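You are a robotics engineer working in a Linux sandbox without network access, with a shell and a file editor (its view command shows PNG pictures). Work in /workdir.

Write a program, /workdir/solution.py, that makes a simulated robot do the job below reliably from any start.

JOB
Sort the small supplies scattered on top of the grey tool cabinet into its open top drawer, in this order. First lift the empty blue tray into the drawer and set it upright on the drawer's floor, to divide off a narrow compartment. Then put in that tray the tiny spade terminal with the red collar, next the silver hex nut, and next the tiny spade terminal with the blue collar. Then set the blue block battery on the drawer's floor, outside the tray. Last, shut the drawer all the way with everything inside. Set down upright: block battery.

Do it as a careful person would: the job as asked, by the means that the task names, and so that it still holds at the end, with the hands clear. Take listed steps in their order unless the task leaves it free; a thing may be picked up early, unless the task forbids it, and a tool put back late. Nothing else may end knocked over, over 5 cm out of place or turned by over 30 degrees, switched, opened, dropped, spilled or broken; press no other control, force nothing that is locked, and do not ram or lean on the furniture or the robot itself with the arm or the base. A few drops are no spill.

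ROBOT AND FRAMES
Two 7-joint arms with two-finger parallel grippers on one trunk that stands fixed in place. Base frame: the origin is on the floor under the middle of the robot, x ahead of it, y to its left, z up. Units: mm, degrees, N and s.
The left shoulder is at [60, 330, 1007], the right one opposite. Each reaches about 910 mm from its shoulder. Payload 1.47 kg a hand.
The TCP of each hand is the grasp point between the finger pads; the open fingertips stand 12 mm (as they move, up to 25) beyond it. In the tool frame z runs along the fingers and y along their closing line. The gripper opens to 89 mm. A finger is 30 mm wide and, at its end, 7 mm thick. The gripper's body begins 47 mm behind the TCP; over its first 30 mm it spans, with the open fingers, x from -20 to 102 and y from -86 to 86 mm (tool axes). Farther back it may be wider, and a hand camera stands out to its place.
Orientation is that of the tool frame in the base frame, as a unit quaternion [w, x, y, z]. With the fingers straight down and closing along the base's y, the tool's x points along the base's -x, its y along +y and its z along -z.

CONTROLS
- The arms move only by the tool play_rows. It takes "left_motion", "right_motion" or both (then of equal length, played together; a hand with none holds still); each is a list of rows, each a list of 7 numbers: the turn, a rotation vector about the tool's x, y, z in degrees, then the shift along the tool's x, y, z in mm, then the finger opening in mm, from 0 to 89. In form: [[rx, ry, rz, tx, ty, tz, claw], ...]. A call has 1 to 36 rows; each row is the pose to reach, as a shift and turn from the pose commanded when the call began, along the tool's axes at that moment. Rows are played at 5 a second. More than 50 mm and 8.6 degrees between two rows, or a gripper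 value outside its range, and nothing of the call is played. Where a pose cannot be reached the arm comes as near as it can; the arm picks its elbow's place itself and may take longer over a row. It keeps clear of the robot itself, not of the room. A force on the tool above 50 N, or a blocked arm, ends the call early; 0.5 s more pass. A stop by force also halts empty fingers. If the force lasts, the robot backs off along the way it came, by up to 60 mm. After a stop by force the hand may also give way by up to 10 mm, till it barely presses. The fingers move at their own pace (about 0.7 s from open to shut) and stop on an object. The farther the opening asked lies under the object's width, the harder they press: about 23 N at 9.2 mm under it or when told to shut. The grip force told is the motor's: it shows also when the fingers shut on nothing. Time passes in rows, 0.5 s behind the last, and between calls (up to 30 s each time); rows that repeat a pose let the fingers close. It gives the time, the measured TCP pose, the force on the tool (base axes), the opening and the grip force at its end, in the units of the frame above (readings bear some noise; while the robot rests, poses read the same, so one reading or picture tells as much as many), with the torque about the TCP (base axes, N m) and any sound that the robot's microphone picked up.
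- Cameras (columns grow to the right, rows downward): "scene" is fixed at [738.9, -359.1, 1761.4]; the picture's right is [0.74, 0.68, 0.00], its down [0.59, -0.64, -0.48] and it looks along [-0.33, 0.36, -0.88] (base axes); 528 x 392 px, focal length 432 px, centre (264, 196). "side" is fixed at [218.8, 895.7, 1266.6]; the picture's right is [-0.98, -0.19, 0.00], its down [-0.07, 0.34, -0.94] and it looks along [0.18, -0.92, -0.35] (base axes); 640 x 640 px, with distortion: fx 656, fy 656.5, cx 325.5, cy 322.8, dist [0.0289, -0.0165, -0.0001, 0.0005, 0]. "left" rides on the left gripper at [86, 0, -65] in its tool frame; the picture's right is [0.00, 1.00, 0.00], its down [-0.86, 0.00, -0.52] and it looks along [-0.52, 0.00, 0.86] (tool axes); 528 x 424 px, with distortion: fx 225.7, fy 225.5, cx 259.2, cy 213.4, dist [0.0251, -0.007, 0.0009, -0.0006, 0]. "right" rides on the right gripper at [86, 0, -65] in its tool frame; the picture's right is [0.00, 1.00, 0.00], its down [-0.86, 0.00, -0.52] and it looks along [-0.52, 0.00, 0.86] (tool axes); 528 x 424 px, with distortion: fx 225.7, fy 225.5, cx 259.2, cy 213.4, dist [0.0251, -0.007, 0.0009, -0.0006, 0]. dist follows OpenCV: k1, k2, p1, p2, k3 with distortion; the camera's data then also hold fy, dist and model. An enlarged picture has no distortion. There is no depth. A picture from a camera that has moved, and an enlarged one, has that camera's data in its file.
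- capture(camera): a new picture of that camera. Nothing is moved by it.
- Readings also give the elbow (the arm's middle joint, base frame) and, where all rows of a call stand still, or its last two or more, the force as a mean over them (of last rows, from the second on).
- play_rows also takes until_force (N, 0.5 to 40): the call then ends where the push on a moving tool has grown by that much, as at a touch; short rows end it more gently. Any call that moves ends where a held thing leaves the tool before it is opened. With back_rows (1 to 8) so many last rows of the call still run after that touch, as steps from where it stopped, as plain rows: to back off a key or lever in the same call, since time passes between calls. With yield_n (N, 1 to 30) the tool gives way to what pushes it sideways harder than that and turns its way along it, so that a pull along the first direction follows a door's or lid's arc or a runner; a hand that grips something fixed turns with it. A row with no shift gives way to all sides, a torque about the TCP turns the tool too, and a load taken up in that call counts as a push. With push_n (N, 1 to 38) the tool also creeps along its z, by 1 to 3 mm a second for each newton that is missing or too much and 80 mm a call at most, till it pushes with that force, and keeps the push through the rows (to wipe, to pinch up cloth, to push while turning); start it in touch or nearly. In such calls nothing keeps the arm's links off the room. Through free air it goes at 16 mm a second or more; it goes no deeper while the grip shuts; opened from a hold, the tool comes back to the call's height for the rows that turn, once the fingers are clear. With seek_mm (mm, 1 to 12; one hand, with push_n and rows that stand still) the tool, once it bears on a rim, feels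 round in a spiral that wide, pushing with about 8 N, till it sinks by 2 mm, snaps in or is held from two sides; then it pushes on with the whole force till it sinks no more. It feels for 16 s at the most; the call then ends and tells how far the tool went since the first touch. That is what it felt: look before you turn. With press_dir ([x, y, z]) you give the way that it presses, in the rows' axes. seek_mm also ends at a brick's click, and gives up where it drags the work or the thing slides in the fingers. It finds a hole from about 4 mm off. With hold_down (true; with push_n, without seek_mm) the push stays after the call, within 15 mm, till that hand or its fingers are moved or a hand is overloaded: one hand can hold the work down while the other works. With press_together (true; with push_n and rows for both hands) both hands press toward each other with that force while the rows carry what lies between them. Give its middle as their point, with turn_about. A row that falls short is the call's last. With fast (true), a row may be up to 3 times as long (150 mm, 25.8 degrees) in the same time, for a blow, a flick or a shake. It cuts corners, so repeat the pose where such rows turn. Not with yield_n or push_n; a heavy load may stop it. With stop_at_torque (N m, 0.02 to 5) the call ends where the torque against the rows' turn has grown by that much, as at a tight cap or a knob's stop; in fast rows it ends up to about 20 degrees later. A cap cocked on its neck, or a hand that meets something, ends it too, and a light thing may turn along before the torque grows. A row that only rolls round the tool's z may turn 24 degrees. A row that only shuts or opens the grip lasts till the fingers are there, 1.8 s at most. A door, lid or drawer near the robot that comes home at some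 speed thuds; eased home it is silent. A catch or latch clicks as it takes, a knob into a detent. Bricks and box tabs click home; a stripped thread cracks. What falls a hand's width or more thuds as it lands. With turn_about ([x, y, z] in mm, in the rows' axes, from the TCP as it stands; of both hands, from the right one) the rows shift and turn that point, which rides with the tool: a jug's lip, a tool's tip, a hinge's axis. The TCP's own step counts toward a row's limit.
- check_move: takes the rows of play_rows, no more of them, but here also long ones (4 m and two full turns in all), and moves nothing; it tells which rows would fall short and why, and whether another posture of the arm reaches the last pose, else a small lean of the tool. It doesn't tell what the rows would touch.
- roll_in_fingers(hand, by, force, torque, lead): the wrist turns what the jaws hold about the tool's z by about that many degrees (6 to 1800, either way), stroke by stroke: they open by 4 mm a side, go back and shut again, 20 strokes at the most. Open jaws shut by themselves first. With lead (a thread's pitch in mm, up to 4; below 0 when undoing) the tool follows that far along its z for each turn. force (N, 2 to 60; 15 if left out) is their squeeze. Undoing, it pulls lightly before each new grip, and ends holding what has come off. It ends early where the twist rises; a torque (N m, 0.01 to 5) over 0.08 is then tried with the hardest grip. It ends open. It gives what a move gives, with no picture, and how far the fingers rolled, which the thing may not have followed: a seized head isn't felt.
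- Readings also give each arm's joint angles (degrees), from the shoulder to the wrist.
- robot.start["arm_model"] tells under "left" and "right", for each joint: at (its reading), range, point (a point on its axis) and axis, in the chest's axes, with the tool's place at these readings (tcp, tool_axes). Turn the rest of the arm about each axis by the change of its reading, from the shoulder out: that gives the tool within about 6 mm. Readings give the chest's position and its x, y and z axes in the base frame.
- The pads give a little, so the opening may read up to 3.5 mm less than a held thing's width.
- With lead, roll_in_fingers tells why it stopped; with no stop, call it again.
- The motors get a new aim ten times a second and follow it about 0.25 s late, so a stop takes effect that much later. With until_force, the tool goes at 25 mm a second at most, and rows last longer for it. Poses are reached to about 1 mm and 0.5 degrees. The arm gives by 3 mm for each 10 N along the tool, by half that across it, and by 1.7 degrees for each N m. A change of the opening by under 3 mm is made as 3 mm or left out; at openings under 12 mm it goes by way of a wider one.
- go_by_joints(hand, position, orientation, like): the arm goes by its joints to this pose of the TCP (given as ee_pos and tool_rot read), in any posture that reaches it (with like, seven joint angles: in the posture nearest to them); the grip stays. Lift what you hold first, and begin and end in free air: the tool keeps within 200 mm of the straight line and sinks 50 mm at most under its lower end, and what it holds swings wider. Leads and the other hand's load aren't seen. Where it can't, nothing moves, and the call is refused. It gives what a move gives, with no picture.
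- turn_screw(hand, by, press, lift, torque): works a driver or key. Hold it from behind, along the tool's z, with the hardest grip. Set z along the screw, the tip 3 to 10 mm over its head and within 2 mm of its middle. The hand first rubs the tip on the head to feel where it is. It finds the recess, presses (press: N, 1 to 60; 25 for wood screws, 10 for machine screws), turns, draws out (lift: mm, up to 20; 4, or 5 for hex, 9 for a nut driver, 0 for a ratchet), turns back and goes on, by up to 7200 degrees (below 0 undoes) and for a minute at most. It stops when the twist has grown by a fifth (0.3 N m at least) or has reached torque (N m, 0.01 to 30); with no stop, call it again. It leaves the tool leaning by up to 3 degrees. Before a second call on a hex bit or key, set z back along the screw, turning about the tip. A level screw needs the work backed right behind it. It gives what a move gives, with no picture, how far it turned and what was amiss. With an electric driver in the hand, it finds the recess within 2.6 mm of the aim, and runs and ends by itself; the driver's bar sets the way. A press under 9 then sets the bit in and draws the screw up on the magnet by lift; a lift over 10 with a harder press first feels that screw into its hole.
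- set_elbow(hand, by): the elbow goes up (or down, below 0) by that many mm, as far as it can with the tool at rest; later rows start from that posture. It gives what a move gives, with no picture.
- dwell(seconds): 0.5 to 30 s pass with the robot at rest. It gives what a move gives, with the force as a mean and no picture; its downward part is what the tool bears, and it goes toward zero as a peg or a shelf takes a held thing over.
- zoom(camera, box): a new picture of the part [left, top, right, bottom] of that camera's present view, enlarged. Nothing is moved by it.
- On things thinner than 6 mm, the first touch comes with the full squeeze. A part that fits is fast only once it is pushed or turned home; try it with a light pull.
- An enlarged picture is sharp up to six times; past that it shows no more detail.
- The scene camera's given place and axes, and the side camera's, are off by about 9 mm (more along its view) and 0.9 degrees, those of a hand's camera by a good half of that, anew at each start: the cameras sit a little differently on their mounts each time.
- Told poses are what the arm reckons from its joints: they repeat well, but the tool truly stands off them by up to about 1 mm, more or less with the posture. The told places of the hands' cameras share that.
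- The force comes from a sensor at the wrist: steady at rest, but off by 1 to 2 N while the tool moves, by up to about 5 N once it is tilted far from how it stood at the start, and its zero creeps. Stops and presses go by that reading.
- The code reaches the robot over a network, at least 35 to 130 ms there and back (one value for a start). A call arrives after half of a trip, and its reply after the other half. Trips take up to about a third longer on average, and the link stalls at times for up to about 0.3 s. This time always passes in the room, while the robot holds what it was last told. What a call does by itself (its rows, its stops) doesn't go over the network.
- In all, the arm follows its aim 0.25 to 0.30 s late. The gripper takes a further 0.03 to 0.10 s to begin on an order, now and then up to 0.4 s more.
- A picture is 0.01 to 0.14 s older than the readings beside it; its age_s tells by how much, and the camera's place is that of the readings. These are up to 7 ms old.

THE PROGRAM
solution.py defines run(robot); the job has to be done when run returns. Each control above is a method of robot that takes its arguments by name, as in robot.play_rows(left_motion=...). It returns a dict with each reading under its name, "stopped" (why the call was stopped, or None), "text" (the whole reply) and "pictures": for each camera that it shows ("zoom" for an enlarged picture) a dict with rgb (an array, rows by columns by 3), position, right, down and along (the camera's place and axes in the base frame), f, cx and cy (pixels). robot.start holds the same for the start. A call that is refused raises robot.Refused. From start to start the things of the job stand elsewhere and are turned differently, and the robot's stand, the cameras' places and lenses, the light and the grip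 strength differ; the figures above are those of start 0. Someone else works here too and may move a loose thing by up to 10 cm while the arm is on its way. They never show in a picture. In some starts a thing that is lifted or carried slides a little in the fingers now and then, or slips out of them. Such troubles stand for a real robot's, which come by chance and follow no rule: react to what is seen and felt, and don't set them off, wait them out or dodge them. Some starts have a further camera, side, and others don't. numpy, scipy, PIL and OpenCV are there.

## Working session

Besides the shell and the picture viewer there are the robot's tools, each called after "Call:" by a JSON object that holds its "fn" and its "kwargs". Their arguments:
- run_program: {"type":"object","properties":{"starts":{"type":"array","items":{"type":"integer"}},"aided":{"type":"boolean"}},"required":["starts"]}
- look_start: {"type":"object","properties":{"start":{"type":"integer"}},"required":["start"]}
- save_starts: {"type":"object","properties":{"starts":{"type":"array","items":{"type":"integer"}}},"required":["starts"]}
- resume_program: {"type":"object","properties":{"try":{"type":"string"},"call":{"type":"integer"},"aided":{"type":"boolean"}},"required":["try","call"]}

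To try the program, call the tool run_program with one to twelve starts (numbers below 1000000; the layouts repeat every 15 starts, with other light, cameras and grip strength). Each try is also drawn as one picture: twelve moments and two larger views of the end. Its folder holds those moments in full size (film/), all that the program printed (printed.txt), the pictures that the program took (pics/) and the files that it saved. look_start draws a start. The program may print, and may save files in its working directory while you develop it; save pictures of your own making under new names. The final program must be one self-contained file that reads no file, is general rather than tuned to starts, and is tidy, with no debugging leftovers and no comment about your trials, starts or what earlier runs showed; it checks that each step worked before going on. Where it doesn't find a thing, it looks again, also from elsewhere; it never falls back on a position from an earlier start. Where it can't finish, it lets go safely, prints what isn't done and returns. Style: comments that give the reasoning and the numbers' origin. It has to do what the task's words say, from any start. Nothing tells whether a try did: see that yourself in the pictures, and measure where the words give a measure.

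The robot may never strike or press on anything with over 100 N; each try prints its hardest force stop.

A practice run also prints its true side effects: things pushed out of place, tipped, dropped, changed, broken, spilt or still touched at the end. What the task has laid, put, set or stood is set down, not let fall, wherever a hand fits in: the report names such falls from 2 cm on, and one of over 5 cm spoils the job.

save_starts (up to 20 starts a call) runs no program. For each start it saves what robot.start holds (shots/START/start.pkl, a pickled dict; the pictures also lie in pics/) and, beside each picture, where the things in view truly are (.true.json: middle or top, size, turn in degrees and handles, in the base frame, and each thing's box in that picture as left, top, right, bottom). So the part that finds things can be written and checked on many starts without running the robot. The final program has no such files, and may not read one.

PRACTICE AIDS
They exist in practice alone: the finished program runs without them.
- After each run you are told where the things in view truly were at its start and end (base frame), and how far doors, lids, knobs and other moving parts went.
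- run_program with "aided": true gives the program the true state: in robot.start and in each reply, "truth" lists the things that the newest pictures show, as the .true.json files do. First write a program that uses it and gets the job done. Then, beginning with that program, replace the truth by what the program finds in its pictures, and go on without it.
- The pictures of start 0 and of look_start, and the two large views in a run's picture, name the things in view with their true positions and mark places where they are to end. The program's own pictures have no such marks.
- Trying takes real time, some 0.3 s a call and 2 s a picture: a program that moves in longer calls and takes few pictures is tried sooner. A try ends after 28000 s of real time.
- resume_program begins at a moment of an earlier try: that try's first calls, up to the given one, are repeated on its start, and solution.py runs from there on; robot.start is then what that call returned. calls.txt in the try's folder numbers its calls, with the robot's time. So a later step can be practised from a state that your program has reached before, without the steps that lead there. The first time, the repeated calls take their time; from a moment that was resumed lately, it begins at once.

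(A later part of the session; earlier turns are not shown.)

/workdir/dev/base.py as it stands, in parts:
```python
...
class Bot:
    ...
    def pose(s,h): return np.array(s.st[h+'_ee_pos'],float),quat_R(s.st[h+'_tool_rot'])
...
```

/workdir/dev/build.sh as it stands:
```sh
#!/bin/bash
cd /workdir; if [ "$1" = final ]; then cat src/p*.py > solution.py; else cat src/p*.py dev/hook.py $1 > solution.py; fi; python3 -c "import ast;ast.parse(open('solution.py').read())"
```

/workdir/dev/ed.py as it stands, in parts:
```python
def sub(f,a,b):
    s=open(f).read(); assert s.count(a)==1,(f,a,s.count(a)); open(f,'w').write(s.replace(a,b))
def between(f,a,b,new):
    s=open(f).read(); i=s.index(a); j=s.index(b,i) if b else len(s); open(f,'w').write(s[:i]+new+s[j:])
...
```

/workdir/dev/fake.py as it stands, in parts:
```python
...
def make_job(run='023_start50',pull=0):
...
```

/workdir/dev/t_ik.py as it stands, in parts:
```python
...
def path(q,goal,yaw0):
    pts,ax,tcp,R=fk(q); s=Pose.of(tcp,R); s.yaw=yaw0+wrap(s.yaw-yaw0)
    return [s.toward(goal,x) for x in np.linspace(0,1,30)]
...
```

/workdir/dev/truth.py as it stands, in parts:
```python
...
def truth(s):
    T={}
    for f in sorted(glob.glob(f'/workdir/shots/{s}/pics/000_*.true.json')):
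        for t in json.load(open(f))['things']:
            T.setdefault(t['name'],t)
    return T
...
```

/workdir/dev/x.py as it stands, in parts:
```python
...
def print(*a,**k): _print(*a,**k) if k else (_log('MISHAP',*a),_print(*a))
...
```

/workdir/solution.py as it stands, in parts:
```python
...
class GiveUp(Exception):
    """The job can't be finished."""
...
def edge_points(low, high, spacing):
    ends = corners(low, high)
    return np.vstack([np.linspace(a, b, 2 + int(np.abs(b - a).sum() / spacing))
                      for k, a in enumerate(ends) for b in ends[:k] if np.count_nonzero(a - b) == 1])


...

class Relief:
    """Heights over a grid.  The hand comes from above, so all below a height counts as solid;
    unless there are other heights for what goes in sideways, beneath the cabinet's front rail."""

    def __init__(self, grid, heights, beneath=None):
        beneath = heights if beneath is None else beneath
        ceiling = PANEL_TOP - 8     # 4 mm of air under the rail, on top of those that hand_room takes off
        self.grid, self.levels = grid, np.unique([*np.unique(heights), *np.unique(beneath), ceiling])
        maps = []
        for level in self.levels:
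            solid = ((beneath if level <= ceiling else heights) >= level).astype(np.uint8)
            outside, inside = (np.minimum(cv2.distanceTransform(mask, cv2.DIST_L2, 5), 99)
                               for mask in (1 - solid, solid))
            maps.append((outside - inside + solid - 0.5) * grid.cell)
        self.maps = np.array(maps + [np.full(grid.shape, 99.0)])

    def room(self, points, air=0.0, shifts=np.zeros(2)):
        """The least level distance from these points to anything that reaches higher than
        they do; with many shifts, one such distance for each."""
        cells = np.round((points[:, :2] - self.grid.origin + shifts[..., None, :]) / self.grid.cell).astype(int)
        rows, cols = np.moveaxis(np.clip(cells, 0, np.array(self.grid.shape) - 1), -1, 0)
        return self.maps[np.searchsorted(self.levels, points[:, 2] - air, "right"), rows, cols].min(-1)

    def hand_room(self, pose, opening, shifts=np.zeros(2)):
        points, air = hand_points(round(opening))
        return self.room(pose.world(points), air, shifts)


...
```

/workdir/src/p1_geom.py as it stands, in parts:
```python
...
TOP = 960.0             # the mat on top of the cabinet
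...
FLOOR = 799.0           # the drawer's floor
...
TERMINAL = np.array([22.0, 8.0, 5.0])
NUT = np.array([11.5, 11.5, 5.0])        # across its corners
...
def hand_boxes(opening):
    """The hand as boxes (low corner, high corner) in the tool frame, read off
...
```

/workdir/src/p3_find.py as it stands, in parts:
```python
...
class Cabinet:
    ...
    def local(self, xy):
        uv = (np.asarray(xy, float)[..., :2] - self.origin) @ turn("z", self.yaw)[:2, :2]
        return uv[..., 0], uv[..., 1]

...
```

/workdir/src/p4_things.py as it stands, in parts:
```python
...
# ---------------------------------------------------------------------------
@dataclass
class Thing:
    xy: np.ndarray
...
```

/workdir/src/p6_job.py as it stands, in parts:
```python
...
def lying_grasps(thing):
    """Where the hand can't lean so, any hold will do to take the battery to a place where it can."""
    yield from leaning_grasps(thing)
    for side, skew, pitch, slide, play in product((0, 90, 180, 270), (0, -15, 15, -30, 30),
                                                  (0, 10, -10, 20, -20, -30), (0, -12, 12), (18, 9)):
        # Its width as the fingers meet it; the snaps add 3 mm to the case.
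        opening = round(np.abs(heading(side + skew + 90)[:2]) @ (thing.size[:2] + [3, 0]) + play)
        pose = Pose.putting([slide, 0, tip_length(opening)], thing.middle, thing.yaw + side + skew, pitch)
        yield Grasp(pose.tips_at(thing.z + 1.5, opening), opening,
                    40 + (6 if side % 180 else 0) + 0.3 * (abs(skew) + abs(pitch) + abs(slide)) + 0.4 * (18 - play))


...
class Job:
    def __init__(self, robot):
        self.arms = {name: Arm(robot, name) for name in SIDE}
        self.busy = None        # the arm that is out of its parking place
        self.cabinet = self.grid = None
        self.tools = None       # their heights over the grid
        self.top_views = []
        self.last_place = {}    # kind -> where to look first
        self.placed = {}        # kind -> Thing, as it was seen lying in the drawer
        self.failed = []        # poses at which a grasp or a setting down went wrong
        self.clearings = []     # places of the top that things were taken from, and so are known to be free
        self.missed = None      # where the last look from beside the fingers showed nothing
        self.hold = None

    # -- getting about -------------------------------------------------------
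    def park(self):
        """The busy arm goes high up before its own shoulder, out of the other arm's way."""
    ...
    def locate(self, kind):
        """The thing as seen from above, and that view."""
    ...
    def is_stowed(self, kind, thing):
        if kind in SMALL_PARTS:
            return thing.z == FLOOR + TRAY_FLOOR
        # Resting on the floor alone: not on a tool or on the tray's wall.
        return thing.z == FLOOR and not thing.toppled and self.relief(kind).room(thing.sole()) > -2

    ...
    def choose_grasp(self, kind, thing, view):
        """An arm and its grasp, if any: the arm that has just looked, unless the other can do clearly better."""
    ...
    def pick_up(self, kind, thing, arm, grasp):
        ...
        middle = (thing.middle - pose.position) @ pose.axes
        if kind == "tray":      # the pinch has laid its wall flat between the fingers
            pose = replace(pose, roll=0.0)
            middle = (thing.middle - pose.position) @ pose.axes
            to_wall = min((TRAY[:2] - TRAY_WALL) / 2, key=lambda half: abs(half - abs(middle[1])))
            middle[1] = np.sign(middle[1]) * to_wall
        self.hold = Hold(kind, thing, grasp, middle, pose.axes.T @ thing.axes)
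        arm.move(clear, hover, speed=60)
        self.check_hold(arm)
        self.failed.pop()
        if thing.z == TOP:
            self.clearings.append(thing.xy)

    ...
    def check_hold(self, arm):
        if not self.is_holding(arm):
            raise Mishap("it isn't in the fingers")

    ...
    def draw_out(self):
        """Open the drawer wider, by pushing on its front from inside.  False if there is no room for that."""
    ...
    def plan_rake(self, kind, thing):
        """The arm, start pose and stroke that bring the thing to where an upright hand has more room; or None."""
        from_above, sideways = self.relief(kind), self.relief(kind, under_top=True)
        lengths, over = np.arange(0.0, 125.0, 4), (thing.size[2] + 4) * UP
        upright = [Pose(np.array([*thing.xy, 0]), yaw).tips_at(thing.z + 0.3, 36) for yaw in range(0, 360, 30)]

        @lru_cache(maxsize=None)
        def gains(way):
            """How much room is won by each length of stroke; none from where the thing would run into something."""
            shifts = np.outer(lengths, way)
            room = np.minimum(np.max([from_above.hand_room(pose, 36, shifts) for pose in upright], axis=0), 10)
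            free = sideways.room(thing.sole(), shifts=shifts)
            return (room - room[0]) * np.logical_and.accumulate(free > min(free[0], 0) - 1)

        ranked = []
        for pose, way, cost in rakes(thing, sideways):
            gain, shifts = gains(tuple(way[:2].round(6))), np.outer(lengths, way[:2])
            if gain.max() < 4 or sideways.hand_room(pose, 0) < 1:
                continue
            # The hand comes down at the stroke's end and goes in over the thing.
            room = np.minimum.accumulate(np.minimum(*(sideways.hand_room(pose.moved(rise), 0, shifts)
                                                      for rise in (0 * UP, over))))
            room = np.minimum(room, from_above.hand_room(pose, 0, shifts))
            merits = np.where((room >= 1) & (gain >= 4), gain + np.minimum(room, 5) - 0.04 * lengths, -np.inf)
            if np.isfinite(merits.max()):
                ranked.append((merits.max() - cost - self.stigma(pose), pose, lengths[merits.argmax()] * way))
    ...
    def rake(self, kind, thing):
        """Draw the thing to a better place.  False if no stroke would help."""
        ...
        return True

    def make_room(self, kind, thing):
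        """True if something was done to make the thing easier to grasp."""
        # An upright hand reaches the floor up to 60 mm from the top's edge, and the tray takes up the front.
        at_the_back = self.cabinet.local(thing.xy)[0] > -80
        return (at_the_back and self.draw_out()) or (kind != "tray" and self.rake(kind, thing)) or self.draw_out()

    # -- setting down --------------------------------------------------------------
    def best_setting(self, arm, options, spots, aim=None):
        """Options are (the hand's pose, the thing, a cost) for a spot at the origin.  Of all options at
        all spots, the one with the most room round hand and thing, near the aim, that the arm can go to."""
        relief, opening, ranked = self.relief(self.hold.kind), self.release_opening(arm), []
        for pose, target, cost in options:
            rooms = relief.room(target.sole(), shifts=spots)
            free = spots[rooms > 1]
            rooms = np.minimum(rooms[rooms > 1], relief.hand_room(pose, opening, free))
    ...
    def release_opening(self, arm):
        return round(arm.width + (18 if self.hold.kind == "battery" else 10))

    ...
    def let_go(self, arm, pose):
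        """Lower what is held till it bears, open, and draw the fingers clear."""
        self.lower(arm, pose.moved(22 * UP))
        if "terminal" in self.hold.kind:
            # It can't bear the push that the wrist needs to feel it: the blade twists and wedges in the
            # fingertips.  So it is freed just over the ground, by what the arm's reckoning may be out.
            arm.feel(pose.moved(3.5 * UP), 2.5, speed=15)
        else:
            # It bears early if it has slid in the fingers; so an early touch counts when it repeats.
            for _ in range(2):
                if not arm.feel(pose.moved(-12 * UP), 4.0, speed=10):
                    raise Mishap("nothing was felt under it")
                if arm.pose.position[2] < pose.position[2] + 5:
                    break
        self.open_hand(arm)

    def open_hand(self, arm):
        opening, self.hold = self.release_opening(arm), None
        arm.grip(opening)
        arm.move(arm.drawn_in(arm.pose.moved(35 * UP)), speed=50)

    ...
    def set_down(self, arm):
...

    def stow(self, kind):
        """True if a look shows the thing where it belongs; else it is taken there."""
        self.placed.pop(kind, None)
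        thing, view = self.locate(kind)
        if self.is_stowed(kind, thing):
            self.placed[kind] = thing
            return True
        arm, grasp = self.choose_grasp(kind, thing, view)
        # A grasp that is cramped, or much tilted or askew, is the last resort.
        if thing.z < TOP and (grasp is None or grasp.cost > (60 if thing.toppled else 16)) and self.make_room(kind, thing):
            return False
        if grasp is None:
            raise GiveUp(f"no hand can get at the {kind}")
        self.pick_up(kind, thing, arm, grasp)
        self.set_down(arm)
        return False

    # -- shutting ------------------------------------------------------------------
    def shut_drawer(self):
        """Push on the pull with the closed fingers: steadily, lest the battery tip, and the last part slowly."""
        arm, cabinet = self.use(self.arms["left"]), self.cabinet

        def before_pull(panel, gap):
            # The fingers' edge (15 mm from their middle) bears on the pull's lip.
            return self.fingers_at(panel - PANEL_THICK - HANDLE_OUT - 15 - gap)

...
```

```bash
cd /workdir && grep -n "RESULT nut" runs/030_start42/log.txt; awk '/RESULT nut/{f=1} f' runs/030_start42/log.txt | cut -c1-220 | head -90
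```

```text
241:RESULT nut ok
RESULT nut ok
156 t318.0 l 13  [423.9, 395.8, 1296.9] F [-0.5, 0.3, 0.3] w 88.7 0.0 q3 -20 q4 62 q7 1 ey 341 
157 t319.3 l 0  [423.8, 395.6, 1296.6] F [-0.3, 0.5, 0.3] w 88.7 0.1 q3 -4 q4 62 q7 0 ey 337 
  > sightings [blue terminal] -> [Thing(431.9,-149.3 z960 yaw173 s0.89 h5) Thing(686.0,-18.9 z960 yaw-109 s0.56 h5) Thing(502.5,-67.0 z960 yaw91 s0.14 h5)] 0.7s
158 t322.5 r 9  [391.1, -146.1, 1070.1] F [0.5, 0.2, 0.0] w 88.7 0.1 q3 21 q4 144 q7 37 ey -345 
  view 53 (424, 528) f226 [ 432. -148. 1169.]
  view 54 (425, 528) f1090 [ 432. -148. 1169.]
  > sight [blue terminal right view53 Thing(431.9,-149.3 z960 yaw173 s0.89 h5) 15] -> Thing(431.2,-149.5 z960 yaw174 s0.99 h5) 0.1s
  > locate [blue terminal] -> [Thing(431.2,-149.5 z960 yaw174 s0.99 h5) view53] 0.8s
  > is_stowed [blue terminal Thing(431.2,-149.5 z960 yaw174 s0.99 h5)] -> False 0.0s
  > plan_grasp [blue terminal right Thing(431.2,-149.5 z960 yaw174 s0.99 h5) view53] -> Grasp(Pose(425.4,-150.2,985.5 y-81 p-3 r0) o37 c19.8) 0.5s
  > plan_grasp [blue terminal left Thing(431.2,-149.5 z960 yaw174 s0.99 h5) view53] -> Grasp(Pose(425.4,-150.2,985.5 y-81 p-3 r0) o37 c19.0) 0.5s
161 t327.8 r 17  [426.0, -150.6, 1055.3] F [0.1, -0.3, -0.5] w 36.8 0.0 q3 30 q4 118 q7 97 ey -297 
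162 t330.0 r 8 uf4.0 [424.8, -150.2, 1017.3] F [0.1, -0.4, -0.2] w 36.8 0.1 q3 30 q4 124 q7 97 ey -297 
  view 55 (424, 528) f226 [ 440. -237. 1078.]
  view 56 (425, 528) f906 [ 440. -238. 1078.]
  > sight [blue terminal right view55 Thing(431.2,-149.5 z960 yaw174 s0.99 h5) 8] -> Thing(431.4,-148.6 z960 yaw174 s0.94 h5) 0.1s
165 t331.9 r 5 uf4.0 [425.3, -148.9, 991.8] F [0.0, -0.2, -0.3] w 36.8 0.0 q3 31 q4 127 q7 96 ey -297 
166 t334.0 r 9 uf2.5 [425.8, -149.3, 985.5] F [-0.3, -0.2, 0.0] w 36.8 0.1 q3 31 q4 128 q7 96 ey -298 TOUCH
167 t335.3 r 3  [425.8, -149.3, 985.5] F [-0.8, -0.2, 1.8] w 36.8 0.1 q3 31 q4 128 q7 96 ey -298 
168 t336.9 r 3  [423.5, -149.7, 985.8] F [-7.5, -1.9, 4.7] w 31.3 27.7 q3 31 q4 128 q7 97 ey -297 
169 t339.0 r 8  [428.6, -149.8, 1014.9] F [-0.2, 0.0, -0.1] w 0.0 22.8 q3 30 q4 123 q7 96 ey -298 stopped in row 8 (right hand): the held thing left the tool; the commanded pose is now the measured one
  ! pick_up [blue terminal] Mishap('stopped in row 8 (right hand): the held thing left the tool; the commanded pose is now the measured one')
MISHAP blue terminal: stopped in row 8 (right hand): the held thing left the tool; the commanded pose is now the measured one
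170 t340.5 r 4  [428.2, -150.0, 1055.5] F [-0.1, -0.2, 0.0] w 0.0 22.9 q3 29 q4 117 q7 96 ey -298 
171 t344.0 r 14  [427.7, -291.3, 1295.7] F [-0.1, -0.1, -0.3] w 88.7 0.0 q3 11 q4 62 q7 -0 ey -324 
  > recover [] -> None 0.0s
172 t346.5 r 9  [399.3, -166.7, 1071.3] F [0.2, 0.1, 0.2] w 88.7 0.0 q3 15 q4 148 q7 -14 ey -338 
  view 57 (424, 528) f226 [ 436. -149. 1170.]
  view 58 (425, 528) f880 [ 436. -149. 1170.]
  > sight [blue terminal right view57 Thing(434.1,-149.8 z960 yaw174 s0.99 h5) 15] -> Thing(428.6,-151.7 z960 yaw-180 s0.97 h5) 0.1s
  > locate [blue terminal] -> [Thing(428.6,-151.7 z960 yaw-180 s0.97 h5) view57] 0.1s
  > is_stowed [blue terminal Thing(428.6,-151.7 z960 yaw-180 s0.97 h5)] -> False 0.0s
  > plan_grasp [blue terminal right Thing(428.6,-151.7 z960 yaw-180 s0.97 h5) view57] -> Grasp(Pose(422.6,-150.5,985.6 y90 p-3 r0) o36 c15.2) 0.5s
  > plan_grasp [blue terminal left Thing(428.6,-151.7 z960 yaw-180 s0.97 h5) view57] -> Grasp(Pose(422.6,-153.0,985.6 y-90 p-3 r0) o36 c14.9) 0.5s
175 t351.4 r 15  [422.2, -149.8, 1054.4] F [-0.1, -0.4, -0.2] w 35.7 0.0 q3 8 q4 116 q7 -63 ey -328 
176 t353.7 r 8 uf4.0 [423.3, -150.4, 1017.1] F [0.0, -0.4, -0.1] w 35.7 0.0 q3 8 q4 122 q7 -63 ey -328 
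  view 59 (424, 528) f226 [ 423.  -60. 1077.]
  view 60 (425, 528) f906 [ 423.  -60. 1077.]
  > sight [blue terminal right view59 Thing(428.6,-151.7 z960 yaw-180 s0.97 h5) 8] -> Thing(429.4,-151.6 z960 yaw180 s0.99 h5) 0.0s
179 t355.6 r 5 uf4.0 [423.4, -150.5, 992.4] F [0.3, 0.1, 0.0] w 35.7 0.1 q3 8 q4 126 q7 -63 ey -327 
180 t357.7 r 9 uf2.5 [423.8, -150.4, 985.5] F [-0.3, -0.1, 0.4] w 35.7 0.0 q3 8 q4 126 q7 -63 ey -326 TOUCH
181 t359.0 r 3  [423.1, -150.9, 985.6] F [-0.3, -0.3, 2.2] w 35.7 0.0 q3 8 q4 126 q7 -63 ey -326 
182 t365.0 r 3  [424.6, -151.0, 986.2] F [2.6, 0.0, 2.2] w 28.7 27.3 q3 8 q4 126 q7 -63 ey -326 
183 t367.3 r 8  [421.7, -150.4, 1015.8] F [-0.1, -0.1, -0.3] w 0.0 22.6 q3 8 q4 122 q7 -64 ey -328 
  ! pick_up [blue terminal] Mishap("it isn't in the fingers")
MISHAP blue terminal: it isn't in the fingers
184 t368.8 r 4  [421.1, -150.0, 1055.7] F [-0.1, -0.3, -0.3] w 0.0 22.8 q3 8 q4 116 q7 -64 ey -329 
185 t372.2 r 14  [429.0, -290.9, 1295.8] F [-0.1, 0.0, -0.6] w 88.7 0.0 q3 2 q4 62 q7 0 ey -326 
  > recover [] -> None 0.0s
186 t374.7 r 9  [385.6, -149.3, 1070.8] F [0.0, 0.1, -0.1] w 88.7 0.0 q3 24 q4 144 q7 34 ey -335 
  view 61 (424, 528) f226 [ 426. -151. 1170.]
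  view 62 (425, 528) f1090 [ 427. -151. 1170.]
  > sight [blue terminal right view61 Thing(426.8,-151.7 z960 yaw-180 s0.97 h5) 15] -> Thing(428.5,-151.7 z960 yaw-179 s0.99 h5) 0.1s
  > locate [blue terminal] -> [Thing(428.5,-151.7 z960 yaw-179 s0.99 h5) view61] 0.1s
  > is_stowed [blue terminal Thing(428.5,-151.7 z960 yaw-179 s0.99 h5)] -> False 0.0s
  > plan_grasp [blue terminal right Thing(428.5,-151.7 z960 yaw-179 s0.99 h5) view61] -> Grasp(Pose(422.5,-153.1,985.6 y-89 p-3 r0) o36 c15.7) 0.5s
  > plan_grasp [blue terminal left Thing(428.5,-151.7 z960 yaw-179 s0.99 h5) view61] -> Grasp(Pose(422.5,-153.1,985.6 y-89 p-3 r0) o36 c14.9) 0.5s
189 t380.2 r 18  [422.7, -152.5, 1054.6] F [-0.1, -0.1, -0.4] w 35.7 0.0 q3 36 q4 119 q7 102 ey -283 
190 t382.5 r 8 uf4.0 [422.2, -153.4, 1018.3] F [-0.1, -0.2, -0.1] w 35.7 0.1 q3 36 q4 124 q7 102 ey -283 
  view 63 (424, 528) f226 [ 423. -242. 1078.]
  view 64 (425, 528) f906 [ 423. -242. 1078.]
  > sight [blue terminal right view63 Thing(428.5,-151.7 z960 yaw-179 s0.99 h5) 8] -> Thing(428.7,-151.1 z960 yaw179 s0.95 h5) 0.1s
193 t384.6 r 6 uf4.0 [422.2, -152.5, 992.2] F [-0.2, 0.0, -0.1] w 35.7 0.1 q3 37 q4 127 q7 102 ey -285 
194 t386.6 r 9 uf2.5 [422.9, -152.2, 985.8] F [-0.2, 0.0, 0.3] w 35.7 0.0 q3 37 q4 128 q7 102 ey -285 TOUCH
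195 t387.8 r 3  [423.0, -152.2, 985.7] F [-0.4, 0.0, 2.3] w 35.7 0.0 q3 38 q4 128 q7 102 ey -285 
196 t393.9 r 3  [424.6, -152.7, 986.1] F [4.9, 1.5, 1.7] w 29.3 27.4 q3 37 q4 128 q7 103 ey -285 
197 t396.2 r 8  [420.4, -152.7, 1016.5] F [0.1, 0.0, -0.4] w 0.0 21.6 q3 36 q4 125 q7 102 ey -284 
  ! pick_up [blue terminal] Mishap("it isn't in the fingers")
MISHAP blue terminal: it isn't in the fingers
198 t397.6 r 4  [421.0, -153.1, 1055.2] F [0.0, -0.2, -0.2] w 0.0 22.9 q3 35 q4 119 q7 102 ey -284 
199 t401.3 r 15  [428.3, -290.7, 1296.8] F [-0.1, -0.2, -0.2] w 88.7 0.1 q3 15 q4 62 q7 -1 ey -323 
200 t402.5 r 0  [428.4, -290.6, 1296.6] F [0.0, -0.1, -0.1] w 88.7 0.0 q3 15 q4 62 q7 -1 ey -323 
  > recover [] -> None 0.0s
201 t405.0 r 9  [389.9, -169.8, 1069.7] F [0.1, 0.2, -0.4] w 88.7 0.1 q3 16 q4 150 q7 -16 ey -332 
  view 65 (424, 528) f226 [ 426. -151. 1169.]
  view 66 (425, 528) f873 [ 426. -151. 1169.]
  > sight [blue terminal right view65 Thing(426.1,-151.9 z960 yaw-179 s0.99 h5) 15] -> None 0.1s
  view 67 (425, 528) f237 [ 426. -151. 1169.]
  > sight [blue terminal right view65 Thing(426.1,-151.9 z960 yaw-179 s0.99 h5) 120] -> None 0.3s
205 t407.1 r 4  [392.6, -113.7, 1070.0] F [0.6, 0.1, -0.4] w 88.7 0.2 q3 20 q4 145 q7 -18 ey -334 
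  view 68 (424, 528) f226 [ 427.  -90. 1169.]
  view 69 (425, 528) f844 [ 427.  -90. 1169.]
  > sight [blue terminal right view68 Thing(426.1,-151.9 z960 yaw-179 s0.99 h5) 15] -> None 0.1s
  view 70 (425, 528) f230 [ 427.  -90. 1170.]
  > sight [blue terminal right view68 Thing(426.1,-151.9 z960 yaw-179 s0.99 h5) 120] -> None 0.4s
209 t410.6 r 10  [427.0, -291.6, 1297.1] F [-0.2, 0.0, -0.2] w 88.7 0.0 q3 14 q4 62 q7 -1 ey -323 
210 t411.7 r 0  [426.9, -291.7, 1296.8] F [0.0, -0.1, -0.2] w 88.7 0.0 q3 14 q4 62 q7 -1 ey -323 
211 t416.6 l 21  [246.1, -168.1, 1069.2] F [-0.4, 1.4, 1.0] w 88.7 0.0 q3 34 q4 124 q7 -10 ey 320 
  view 71 (424, 528) f226 [ 260. -206. 1170.]
```

```bash
cd /workdir && cat > dev/losses.py <<'E'
import glob,re,sys,os
for d in sorted(glob.glob('runs/*')):
    f=d+'/log.txt'
    if not os.path.exists(f):
        p=d+'/printed.txt'
        if os.path.exists(p):
            for l in open(p):
                if 'left the tool' in l or 'in the fingers' in l: print(d[5:],'CLEAN',l.strip()[:70])
        continue
    L=open(f).read().split('\n'); kind=None; tg=None
    for i,l in enumerate(L):
        m=re.search(r'> locate \[([a-z ]+)\]',l)
        if m: kind=m.group(1)
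        m=re.match(r'(\d+) t([\d.]+) ([lr]) (\d+) (\S*) *\[([^\]]*)\] F \[([^\]]*)\] w ([\d.-]+) ([\d.-]+)',l)
        if m:
            t=float(m.group(2)); g=float(m.group(9))
            if g>15 and tg is None: tg=t; w0=m.group(8); p0=m.group(6)
            if 'left the tool' in l: print(d[5:],kind,m.group(3),'at',m.group(6),'dt %.1f'%(t-(tg or t)),'w0',w0,'from',p0,re.search(r'row \d+',l).group(0),'of',m.group(4))
            if g<5: tg=None
E
python3 dev/losses.py
```

```text
007_start15 red terminal r at 689.0, -41.3, 1011.7 dt 1.3 w0 0.0 from 692.3, -38.8, 990.7 row 4 of 6
007_start16 blue terminal r at 298.8, 94.8, 903.0 dt 12.8 w0 7.6 from 541.0, -15.7, 985.1 row 31 of 36
010_start16 blue terminal r at 293.1, 82.1, 1055.2 dt 7.4 w0 7.6 from 539.7, -16.4, 984.5 row 12 of 12
015_start22 battery l at 315.3, 153.1, 848.8 dt 1.6 w0 26.5 from 314.7, 153.3, 824.2 row 6 of 9
016_start22 battery r at 319.1, 149.4, 952.3 dt 9.2 w0 26.5 from 474.0, -218.0, 1000.5 row 7 of 15
018_start23 tray r at 662.3, -87.9, 1039.5 dt 2.6 w0 2.7 from 672.8, -82.3, 991.0 row 10 of 10
018_start23 tray r at 664.3, -87.7, 1030.7 dt 1.8 w0 2.7 from 664.5, -87.3, 991.4 row 7 of 9
019_start30 CLEAN tray: stopped in row 8 (right hand): the held thing left the tool; the
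019_start30 CLEAN blue terminal: stopped in row 11 (left hand): the held thing left the 
019_start41 CLEAN tray: stopped in row 9 (left hand): the held thing left the tool; the 
019_start41 CLEAN blue terminal: stopped in row 31 (left hand): the held thing left the 
020_start17 blue terminal r at 460.3, -86.6, 1006.1 dt 1.7 w0 4.4 from 463.2, -86.6, 988.0 row 7 of 8
020_start22 tray r at 642.1, -137.6, 1023.2 dt 1.7 w0 2.7 from 642.8, -137.7, 991.4 row 6 of 9
021_start22 tray r at 549.3, -83.0, 1054.7 dt 6.8 w0 2.7 from 642.2, -137.3, 991.3 row 8 of 20
022_start42 CLEAN battery: stopped in row 5 (right hand): the held thing left the tool; 
022_start42 CLEAN battery: stopped in row 7 (right hand): the held thing left the tool; 
022_start44 CLEAN blue terminal: stopped in row 13 (left hand): the held thing left the 
022_start46 CLEAN blue terminal: stopped in row 8 (right hand): the held thing left the 
022_start50 CLEAN blue terminal: stopped in row 14 (right hand): the held thing left the
022_start51 CLEAN blue terminal: stopped in row 14 (left hand): the held thing left the 
022_start52 CLEAN red terminal: stopped in row 32 (left hand): the held thing left the t
023_start44 red terminal r at 291.5, -24.2, 1054.3 dt 8.5 w0 7.2 from 639.4, -51.0, 984.1 row 16 of 16
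023_start50 red terminal l at 293.5, 17.7, 907.6 dt 15.5 w0 7.5 from 501.0, 148.8, 985.3 row 31 of 36
027_start34 red terminal l at 340.7, -219.7, 822.8 dt 0.0 w0 0.0 from 340.7, -219.7, 822.8 row 3 of 3
027_start34 blue terminal l at 354.6, -55.2, 838.8 dt 1.7 w0 0.0 from 357.3, -58.3, 826.7 row 6 of 8
027_start50 tray r at 593.2, -73.7, 1018.1 dt 1.6 w0 2.8 from 593.7, -72.6, 991.7 row 6 of 9
027_start50 red terminal l at 274.6, -7.5, 1054.5 dt 10.0 w0 4.8 from 344.4, -80.9, 823.9 row 17 of 21
028_start31 blue terminal l at 293.9, 88.0, 834.8 dt 1.4 w0 0.0 from 297.0, 88.9, 831.3 row 5 of 8
028_start36 blue terminal l at 351.9, -37.1, 829.6 dt 1.0 w0 0.0 from 353.6, -37.4, 823.8 row 3 of 8
028_start38 red terminal l at 327.9, 36.9, 826.8 dt 0.0 w0 0.0 from 327.9, 36.9, 826.8 row 3 of 3
028_start50 red terminal l at 460.3, -84.0, 1056.4 dt 7.4 w0 7.5 from 500.5, 148.9, 985.4 row 11 of 17
029_start40 red terminal l at 286.0, 72.7, 840.7 dt 1.6 w0 0.0 from 287.9, 70.8, 830.9 row 6 of 8
030_start41 blue terminal l at 306.4, 49.4, 1056.2 dt 9.5 w0 7.1 from 670.9, 183.4, 984.9 row 22 of 22
030_start42 blue terminal r at 428.6, -149.8, 1014.9 dt 2.1 w0 31.3 from 423.5, -149.7, 985.8 row 8 of 8
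030_start46 tray l at 575.2, 38.7, 1027.8 dt 1.9 w0 2.6 from 574.5, 38.8, 991.8 row 7 of 9
030_start46 red terminal r at 446.2, -102.8, 1055.5 dt 7.0 w0 7.3 from 462.5, -6.9, 985.4 row 9 of 17
```

```bash
cd /workdir && cat dev/ed.py dev/fake.py dev/t_plan.py dev/x_edge.py dev/edge.sh dev/drops.py; grep -h "plan_grasp \[blue" runs/0*_start{12,27,42}/log.txt | cut -c1-200
```

```text
def sub(f,a,b):
    s=open(f).read(); assert s.count(a)==1,(f,a,s.count(a)); open(f,'w').write(s.replace(a,b))
def between(f,a,b,new):
    s=open(f).read(); i=s.index(a); j=s.index(b,i) if b else len(s); open(f,'w').write(s[:i]+new+s[j:])
G,V,F,T,A,J=['/workdir/src/'+n for n in ('p1_geom.py','p2_view.py','p3_find.py','p4_things.py','p5_arm.py','p6_job.py')]
exec(open('/workdir/dev/lib.py').read())
class Fake:
    class Refused(Exception): pass
    def __init__(s): s.start=pickle.load(open('/workdir/shots/0/start.pkl','rb'))
def make_job(run='023_start50',pull=0):
    V,cab,_=run_views('/workdir/runs/'+run); job=Job(Fake()); job.cabinet=cab
    x,y=cab.origin; job.grid=Grid(x-340,x+540,y-440,y+440,2.0); job.tools=drawer_clutter(V[6:9],cab,job.grid)
    job.arms['right'].least_elbow_y=y-425
    job.placed['tray']=Thing(np.array([286.-pull,y-11]),FLOOR,90,TRAY); cab.panel-=pull; job.tools=np.roll(job.tools,-pull//2,0)
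    for n,p,q in (('left',[424.1,395.4,1295.5],None),('right',[427.6,-290.8,1297.3],None)):
        arm=job.arms[n]; outward=6.0 if n=='right' else 10.0
        goto(arm,Pose(arm.shoulder+370*heading(outward)+290*UP,outward))
    return job,V
def goto(arm,*goals):
    joints=arm.joints
    for pose in arm._path(goals,220.):
        for _ in range(3):
            points,axes,tcp,tool=arm.links(joints)
            miss=[*(pose.position-tcp),*Rotation.from_matrix(pose.axes@tool.T).as_rotvec()]
            joints=joints+np.degrees(np.linalg.pinv(np.vstack([np.cross(axes,tcp-points).T,axes.T]))@miss)
    q=Rotation.from_matrix(pose.axes).as_quat(); r=arm.readings=dict(arm.readings)
    r[arm.name+'_joint angles']=joints; r[arm.name+'_ee_pos']=pose.position; r[arm.name+'_tool_rot']=[q[3],*q[:3]]
    return joints,points[3]
def ps(p): return 'Pose(%.0f,%.0f,%.0f y%.0f p%.0f r%.0f)'%(*p.position,p.yaw,p.pitch,p.roll)
def sharp_things0(view,grid,*a): return np.zeros(grid.shape,bool),None
exec(open('/workdir/dev/lib.py').read())
rows=[]
for s in (4,8,11):
    run=f'/workdir/runs/005_start{s}'
    m=np.zeros(6); V=load(run,['L1','L2','L3'],m); calibrate(V)
    D=load(run,['D1','D2','D3'],m)
    g=Grid(200,440,-310,380,1.33)
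    ims=[]
    for v in D:
        im,seen=v.plan(g,FLOOR); im=im*(0.3+0.7*seen[...,None]); ims.append(255*(im/255)**0.7)
    rows.append(np.hstack(ims))
ims=[]
for s in (1,11,14):
    run=f'/workdir/runs/005_start{s}'
    m=np.zeros(6); V=load(run,['L1','L2','L3'],m); calibrate(V)
    v=V[0]; im=255*(v.rgb/255)**0.6; e=cv2.Canny(v.unhidden()*255,50,100)>0; im[e]=(255,0,0); ims.append(im[:,:520])
rows.append(np.hstack(ims))
cv2.imwrite('/workdir/dev/v.png',np.vstack(rows)[:,:,::-1].astype(np.uint8))

# provoked drops of the small parts as they pass the top's edge (or later on the way down), again and again
_ARMED=[None]; _play0=Arm._play; _sd0=Job.set_down; _IN=[False]; _RNG=[None]
def _sd(s,arm):
    _IN[0]=True
    try: return _sd0(s,arm)
    finally: _IN[0]=False
Job.set_down=_sd
def _play(s,poses,**o):
    j=_JOB[0]
    if _IN[0] and _ARMED[0] and j.hold:
        ks=[k for k,p in enumerate(poses) if _ARMED[0](p.position)]
        if ks:
            _ARMED[0]=None; _play0(s,poses[:ks[0]+1],**o); _log('DROP',j.hold.kind,s.pose.position)
            s.opening=s.width+8; _play0(s,[s.pose]*3); s.opening=0.0; _play0(s,[s.pose]*3); return 'forced slip'
    return _play0(s,poses,**o)
Arm._play=_play
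def _push_back(job,panel0):
    cab=job.cabinet
    if panel0-cab.panel<5: return
    arm=job.use(job.arms['left']); start=job.fingers_at(cab.panel-48-27)
    arm.move(start.at_height(CARRY_HEIGHT),opening=6); job.lower(arm,start); arm.feel(job.fingers_at(panel0-48-15),25.0)
    arm.move(arm.pose.moved([-15,0,0]),speed=50); job.rise(arm)
    panel=find_panel([job.view_from(arm,cab.world(-110.0,0.0,TOP+200),cab.yaw-90)],cab)
    shift,cab.panel=np.array([panel-cab.panel,0]),panel; _log('PUSHED',panel)
    job.tools=np.roll(job.tools,int(round(shift[0]/2)),0)
    for things in (job.placed,job.last_place):
        things.update({k:replace(t,xy=t.xy+shift) for k,t in things.items() if t.z<TOP})
_print=print
def print(*a,**k): _print(*a,**k) if k else _log('MISHAP',*a)
def _run(robot):
    job=Job(robot); job.persist("first look",job.get_bearings,3); panel0=job.cabinet.panel
    job.persist('tray',lambda _: job.stow('tray'),14); job.park()
    rng=np.random.default_rng(int(abs(job.placed['tray'].xy.sum())*1000)+__SEED__); alive=list(SMALL_PARTS)
    for n in range(__N__):
        if not alive: break
        kind=alive[0]; alive=alive[1:]+[kind]; x=rng.uniform(385,420); z=rng.uniform(885,960)
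        _ARMED[0]=(lambda p:p[0]<x) if rng.random()<__P__ else (lambda p:p[2]<z and p[0]<340)
        try:
            if kind in job.placed:
                try:
                    del job.placed[kind]; thing,view=job.locate(kind); arm,grasp=job.choose_grasp(kind,thing,view)
                    if grasp is None or grasp.cost>25: job.placed[kind]=thing; continue
                    job.pick_up(kind,thing,arm,grasp); job.rise(arm); arm.move(replace(arm.pose,position=job.cabinet.world(70.,0.,CARRY_HEIGHT)))
                    job.hold.thing=replace(thing,z=TOP); job.set_down(arm)
                except Mishap as e: print(e); job.recover()
            job.persist(kind,lambda _: job.stow(kind),14); _log('RESULT',kind,'ok')
        except GiveUp as e: _log('RESULT',kind,'FAILED',e); job.stand_down(); alive.remove(kind)
        _push_back(job,panel0); job.park()
#!/bin/bash
cd /workdir; sed "s/__N__/$1/; s/__SEED__/$2/; s/__P__/$3/" dev/x_edge.py > dev/x.py; dev/build.sh dev/x.py
import sys,re
n=bad=0; only='-f' in sys.argv
for r in sys.argv[1:]:
    if r=='-f': continue
    out=[];pend=False
    for i,l in enumerate(open(r+'/log.txt')):
        if l.startswith('DROP'):
            a=re.findall(r'-?\d+\.?\d*',l); out.append('%s:%d %s@%.0f,%.0f,%.0f'%(r[-2:],i,l.split()[1],*map(float,a[:3]))); pend=True; n+=1
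        elif not pend:
            if 'FAILED' in l: out.append('%s:%d (no drop) %s'%(r[-2:],i,l[7:].strip()))
        elif '> locate' in l:
            m=re.search(r'Thing\((.*?),(.*?) z(\d+) yaw(\S+).*view(\d+)',l); out[-1]+=' >T' if m[3]=='802' else ' >%.0f,%.0f/%s'%(float(m[1]),float(m[2]),m[4])
        elif '> draw_out' in l and 'True' in l: out[-1]+=' PULL'
        elif '> plan_rake' in l:
            m=re.search(r' p(\S+) r(\S+)\) \[(.*?)\]',l); out[-1]+=' RAKE(p%s r%s %s)'%(m[1],m[2],','.join('%.0f'%float(x) for x in m[3].split()[:2])) if m else ' norake'
        elif '> pick_up' in l: out[-1]+=' pick'+re.search(r' c(\d+)',l)[1]
        elif l.startswith('MISHAP') and 'forced' not in l: out[-1]+=' [%s]'%l.split(':',1)[-1].strip()[:28]
        elif l.startswith('RESULT'):
            if 'FAILED' in l: out[-1]+=' '+l[l.index('FAILED'):].strip()[:26]; bad+=1
            pend=False
    for o in out:
        if not only or 'FAILED' in o or '[' in o: print(o)
print(n,'drops',bad,'failed')
  > plan_grasp [blue terminal right Thing(431.6,-149.4 z960 yaw174 s0.99 h5) view30] -> Grasp(Pose(436.5,-149.9,985.6 y-6 p0 r0) o21 c13.1) 0.5s
  > plan_grasp [blue terminal right Thing(431.2,-149.5 z960 yaw174 s0.99 h5) view53] -> Grasp(Pose(425.4,-150.2,985.5 y-81 p-3 r0) o37 c19.8) 0.5s
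  > plan_grasp [blue terminal left Thing(431.2,-149.5 z960 yaw174 s0.99 h5) view53] -> Grasp(Pose(425.4,-150.2,985.5 y-81 p-3 r0) o37 c19.0) 0.5s
  > plan_grasp [blue terminal right Thing(428.6,-151.7 z960 yaw-180 s0.97 h5) view57] -> Grasp(Pose(422.6,-150.5,985.6 y90 p-3 r0) o36 c15.2) 0.5s
  > plan_grasp [blue terminal left Thing(428.6,-151.7 z960 yaw-180 s0.97 h5) view57] -> Grasp(Pose(422.6,-153.0,985.6 y-90 p-3 r0) o36 c14.9) 0.5s
  > plan_grasp [blue terminal right Thing(428.5,-151.7 z960 yaw-179 s0.99 h5) view61] -> Grasp(Pose(422.5,-153.1,985.6 y-89 p-3 r0) o36 c15.7) 0.5s
  > plan_grasp [blue terminal left Thing(428.5,-151.7 z960 yaw-179 s0.99 h5) view61] -> Grasp(Pose(422.5,-153.1,985.6 y-89 p-3 r0) o36 c14.9) 0.5sgrep: runs/0*_start12/log.txt: No such file or directory
```

```bash
cd /workdir && cp -r src old/src_030 && cat > /tmp/e.py <<'E'
exec(open('/workdir/dev/ed.py').read())
between(A,'@lru_cache(maxsize=None)\ndef hand_points','class Relief:','''@lru_cache(maxsize=None)
def hand_points(opening):
    """Points on the hand's edges, and how much air each should have under it.  The gap between
    the finger ends counts as part of the hand, since they sweep through it as they shut."""
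    boxes = hand_boxes(opening)
    gap = boxes[:2].min((0, 1)), boxes[:2].max((0, 1))
    ends = np.vstack([edge_points(low, high, 3) for low, high in (gap, *boxes[:2])])
    rest = np.vstack([edge_points(low, high, 3 if k < 2 else 6) for k, (low, high) in enumerate(boxes[2:])])
    return np.vstack([ends, rest]), np.repeat([0.0, 4.0], [len(ends), len(rest)])


''')
sub(J,'''        self.failed = []        # poses''','''        self.fallen = {}        # kind -> tries left at taking it up again, should it lie where it belongs
        self.failed = []        # poses''')
between(J,'    def make_room(self','    # -- setting down','''    def make_room(self, kind, thing):
        """True if something was done to make the thing easier to grasp."""
        on_floor = thing.z == FLOOR
        # An upright hand reaches the floor up to 60 mm from the top's edge, and the tray takes up the front.
        if on_floor and self.cabinet.local(thing.xy)[0] > -80 and self.draw_out():
            return True
        return (kind != "tray" and self.rake(kind, thing)) or (on_floor and self.draw_out())

''')
sub(J,'''        opening, self.hold = self.release_opening(arm), None
''','''        self.fallen.pop(self.hold.kind, None)
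        opening, self.hold = self.release_opening(arm), None
''')
between(J,'    def stow(self, kind):','    # -- shutting','''    def stow(self, kind):
        """True if a look shows the thing where it belongs; else it is taken there."""
        self.placed.pop(kind, None)
        thing, view = self.locate(kind)
        in_place = self.is_stowed(kind, thing)
        if in_place and not self.fallen.get(kind):
            self.placed[kind] = thing
            return True
        if in_place:    # It has only fallen there, so it is yet to be set down on a spot of its own.
            self.fallen[kind] -= 1
        arm, grasp = self.choose_grasp(kind, thing, view)
        awkward = grasp is None or (thing.z < TOP and grasp.cost > AWKWARD + MAKESHIFT * thing.toppled)
        if awkward and self.make_room(kind, thing):
            return False
        if grasp:
            self.pick_up(kind, thing, arm, grasp)
            self.set_down(arm)
        elif not in_place:
            raise GiveUp(f"no hand can get at the {kind}")
        return False

''')
sub(J,'''            self.hold = None
        self.park()''','''            self.fallen.setdefault(hold.kind, 4)
            self.hold = None
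        self.park()''')
sub(J,'''                    40 + (6 if side % 180 else 0) + 0.3 * (abs(skew) + abs(pitch) + abs(slide)) + 0.4 * (18 - play))''',
'''                    MAKESHIFT + (6 if side % 180 else 0) + 0.3 * np.abs([skew, pitch, slide]).sum() + 0.4 * (18 - play))''')
sub(J,'''@dataclass
class Grasp:''','''# A grasp's cost is 0 when it is upright, square to the thing and has room all round.
AWKWARD = 16.0      # more than this: so cramped, tilted or askew that making room comes first
MAKESHIFT = 40.0    # added for a hold that won't stand a toppled battery up


@dataclass
class Grasp:''')
E
python3 /tmp/e.py && dev/build.sh && cat dev/lib.py | head -40
```

```text
import sys,glob,pickle,time
sys.path.insert(0,'/workdir/dev')
from truth import truth
exec(''.join(open(f).read() for f in sorted(glob.glob('/workdir/src/p*.py'))))
def load(run,names,mount):
    out=[]
    for n in names:
        d=pickle.load(open(f'{run}/{n}.pkl','rb')); h='right' if n[0]=='R' else 'left'
        out.append(View(d['pic'],mount,d['st'][h+'_grip_width']))
    return out
def run_views(run):
    d=pickle.load(open(run+'/pics.pkl','rb')); out=[]
    for p,c,o in d['pics']:
        p=dict(p); p['rgb']=cv2.imdecode(p['rgb'],1); out.append(View(p,Camera(**c),o))
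    cab=None
    if d['cab']: cab=Cabinet(d['cab']['origin'],d['cab']['yaw']); cab.panel=d['cab']['panel']
    return out,cab,d['clutter']
```

```bash
cd /workdir && cat > /tmp/e.py <<'E'
exec(open('/workdir/dev/ed.py').read())
sub(J,'''                    break
        self.open_hand(arm)
''','''                    break
        self.check_hold(arm)
        self.open_hand(arm)
''')
E
python3 /tmp/e.py; cat dev/truth.py; ls shots | tr '\n' ' '; cat > dev/t_all.py <<'E'
exec(open('/workdir/dev/fake.py').read())
sharp_things=sharp_things0
job,V=make_job(); job.ground=lambda *a:(lambda xy:None); o=job.cabinet.origin.copy(); del job.placed['tray']
N={'red terminal':'red spade terminal','blue terminal':'blue spade terminal','nut':'hex nut'}
for s in range(15):
    T=truth(s); job.cabinet.origin=np.array([409.7,10. if s in(4,7,14) else 60.]); out=[]
    for k,n in N.items():
        t=T[n]; th=Thing(np.array(t['centre'][:2]),TOP,t.get('yaw',0),NUT if k=='nut' else TERMINAL)
        arm,g=job.choose_grasp(k,th,None)
        out.append('%s(%.0f,%.0f) '%(k[0],*th.xy)+('c%.0f o%d p%.0f r%.0f'%(g.cost,g.opening,g.pose.pitch,g.pose.roll) if g else 'NONE'))
    print(s,*out,sep=' | ')
E
python3 dev/t_all.py
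```

```text
import json,glob,pickle
def truth(s):
    T={}
    for f in sorted(glob.glob(f'/workdir/shots/{s}/pics/000_*.true.json')):
        for t in json.load(open(f))['things']:
            T.setdefault(t['name'],t)
    return T
def start(s): return pickle.load(open(f'/workdir/shots/{s}/start.pkl','rb'))
if __name__=='__main__':
    for s in range(20):
        st=start(s)
        print('==',s,list(st['pictures']),st['left_ee_pos'],st['right_ee_pos'],st['left_tool_rot'],st['right_tool_rot'],st['chest position'],st['pictures']['scene']['position'])
        for n,t in truth(s).items():
            print('  ',n,{k:v for k,v in t.items() if k not in('name','box','moves','tilt')})
0 1 10 11 12 13 14 15 16 17 18 19 2 3 4 5 6 7 8 9 Traceback (most recent call last):
  File "/workdir/dev/t_all.py", line 3, in <module>
    job,V=make_job(); job.ground=lambda *a:(lambda xy:None); o=job.cabinet.origin.copy(); del job.placed['tray']
          ~~~~~~~~^^
  File "<string>", line 7, in make_job
  File "<string>", line 428, in drawer_clutter
AttributeError: 'NoneType' object has no attribute 'astype'
```

```bash
cd /workdir && sed -i 's/^sharp_things=sharp_things0$//; s/^job,V=make_job();/job,V=make_job(); sharp_things=sharp_things0;/' dev/t_all.py && python3 dev/t_all.py
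```

```text
0 | r(691,-38) c6 o21 p6 r0 | b(566,22) c1 o21 p0 r0 | n(541,-165) c6 o25 p6 r0
1 | r(462,-7) c1 o21 p0 r0 | b(539,-14) c1 o21 p0 r0 | n(505,-49) c0 o25 p0 r0
2 | r(501,142) c1 o21 p0 r0 | b(461,-87) c0 o21 p0 r0 | n(553,16) c0 o25 p0 r0
3 | r(511,45) c0 o21 p0 r0 | b(595,-146) c0 o21 p0 r0 | n(527,155) c0 o25 p0 r0
4 | r(515,289) c0 o21 p0 r0 | b(569,-99) c1 o21 p0 r0 | n(456,-9) c0 o25 p0 r0
5 | r(500,148) c1 o21 p0 r0 | b(528,-56) c0 o21 p0 r0 | n(603,-194) c0 o25 p0 r0
6 | r(653,122) c1 o21 p0 r0 | b(481,194) c0 o21 p0 r0 | n(469,342) c0 o25 p0 r0
7 | r(527,228) c1 o21 p0 r0 | b(682,-289) c2 o25 p0 r0 | n(553,160) c0 o25 p0 r0
8 | r(517,358) c0 o21 p0 r0 | b(562,12) c1 o21 p0 r0 | n(440,69) c0 o25 p0 r0
9 | r(444,318) c9 o37 p0 r0 | b(539,-80) c0 o21 p0 r0 | n(646,168) c0 o25 p0 r0
10 | r(447,-46) c2 o25 p0 r0 | b(443,-86) c8 o37 p0 r0 | n(440,164) c0 o25 p0 r0
11 | r(551,213) c1 o21 p0 r0 | b(671,183) c1 o21 p0 r0 | n(640,195) c0 o25 p0 r0
12 | r(590,339) c1 o21 p0 r0 | b(432,-150) c2 o21 p0 r0 | n(507,-168) c0 o25 p0 r0
13 | r(677,-13) c11 o21 p16 r0 | b(526,120) c1 o21 p0 r0 | n(447,-76) c0 o25 p0 r0
14 | r(639,-50) c1 o21 p0 r0 | b(588,60) c0 o21 p0 r0 | n(518,122) c0 o25 p0 r0
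```

```bash
cd /workdir && python3 -c "
import sys; sys.path.insert(0,'dev')
from truth import truth
print(truth(12)['blue spade terminal']); print(truth(9)['red spade terminal']); print(truth(10)['blue spade terminal'])"; grep -h "plan_grasp \[\(red\|blue\) terminal.* z960" runs/02[0-9]*/log.txt runs/01[5-9]*/log.txt | sed 's/.*Thing(\([0-9]*\)\.[0-9],\([-0-9]*\)\.[0-9] z960 yaw\([-0-9]*\).*Grasp(Pose([^ ]* \(.*\)) [0-9.]*s/\1 \2 yaw\3 \4/' | sort -n | awk '{k=int($1/6)" "int($2/6); if(!(k in s)){s[k]=1; print}}' | head -50
```

```text
{'name': 'blue spade terminal', 'centre': [432.0, -150.0, 962.0], 'size': [22.0, 7.0, 5.0], 'yaw': -6.0, 'tilt': 3, 'foot_top_z': [959.0, 965.0], 'box': [62, 188, 71, 200]}
{'name': 'red spade terminal', 'centre': [444.0, 318.0, 962.0], 'size': [22.0, 7.0, 5.0], 'yaw': -107.0, 'tilt': 3, 'foot_top_z': [959.0, 965.0], 'box': [315, 225, 329, 231]}
{'name': 'blue spade terminal', 'centre': [443.0, -86.0, 962.0], 'size': [22.0, 7.0, 5.0], 'yaw': -125.0, 'tilt': 3, 'foot_top_z': [959.0, 965.0], 'box': [67, 213, 84, 222]}
  > plan_grasp [blue terminal left Thing(769.1,-321.6 z960 yaw-32 s0.97 h5) view64] -> None 0.3s
429 -45 yaw50 y5 p0 r0) o37 c12.6
434 -19 yaw-59 y1 p-3 r0) o40 c22.3
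442 -86 yaw55 y-125 p0 r0) o21 c11.3
442 319 yaw74 y74 p0 r0) o21 c4.2
445 -47 yaw-155 y25 p0 r0) o21 c10.5
451 382 yaw-15 y-75 p0 r0) o40 c35.8
458 33 yaw97 y-83 p0 r0) o21 c14.1
460 -86 yaw101 y101 p0 r0) o21 c0.7
462 -7 yaw-99 y-99 p0 r0) o21 c8.4
463 -85 yaw102 y-46 p0 r0) o33 c5.2
479 193 yaw-65 y-65 p0 r0) o21 c0.5
480 192 yaw-65 y-65 p0 r0) o21 c0.5
486 191 yaw146 y-34 p0 r0) o21 c0.2
487 -41 yaw5 y5 p0 r0) o21 c0.3
496 140 yaw-143 y37 p0 r0) o21 c0.6
499 147 yaw80 y-100 p0 r0) o21 c0.8
500 143 yaw-136 y44 p0 r0) o21 c0.7
507 82 yaw137 y-43 p0 r0) o21 c0.1
509 44 yaw153 y5 p0 r0) o32 c4.2
510 44 yaw153 y5 p0 r0) o33 c4.2
514 288 yaw-163 y17 p0 r0) o21 c0.2
515 64 yaw-1 y-1 p0 r0) o21 c0.3
516 356 yaw-155 y85 p0 r0) o37 c8.0
518 68 yaw-75 y-75 p0 r0) o21 c0.5
525 228 yaw70 y70 p0 r0) o21 c0.8
526 120 yaw47 y47 p0 r0) o21 c0.7
526 226 yaw70 y70 p0 r0) o21 c0.8
527 -56 yaw-71 y109 p0 r0) o21 c0.8
528 -57 yaw-71 y109 p0 r0) o21 c0.8
536 91 yaw54 y54 p0 r0) o21 c0.8
537 -81 yaw-84 y96 p0 r0) o21 c0.7
539 -15 yaw71 y71 p0 r0) o21 c0.4
540 -14 yaw71 y71 p0 r0) o21 c0.4
551 212 yaw-120 y-100 p0 r0) o29 c3.3
561 11 yaw-100 y-100 p0 r0) o21 c0.7
564 21 yaw49 y49 p0 r0) o21 c0.8
567 -100 yaw-170 y10 p0 r0) o21 c0.1
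588 60 yaw-6 y-6 p0 r0) o21 c0.2
594 -145 yaw-178 y2 p0 r0) o21 c0.2
638 -51 yaw104 y104 p0 r0) o21 c0.8
651 121 yaw101 y-79 p0 r0) o21 c0.6
670 182 yaw-80 y-80 p0 r0) o21 c0.7
676 -13 yaw-156 y24 p6 r0) o21 c5.7
679 -288 yaw-49 y-81 p0 r0) o32 c4.7
692 -38 yaw42 y22 p24 r0) o28 c21.4
769 -321 yaw-32 y-12 p10 r0) o29 c16.0
```

```bash
cd /workdir && dev/build.sh
```

```text
(no output)
```

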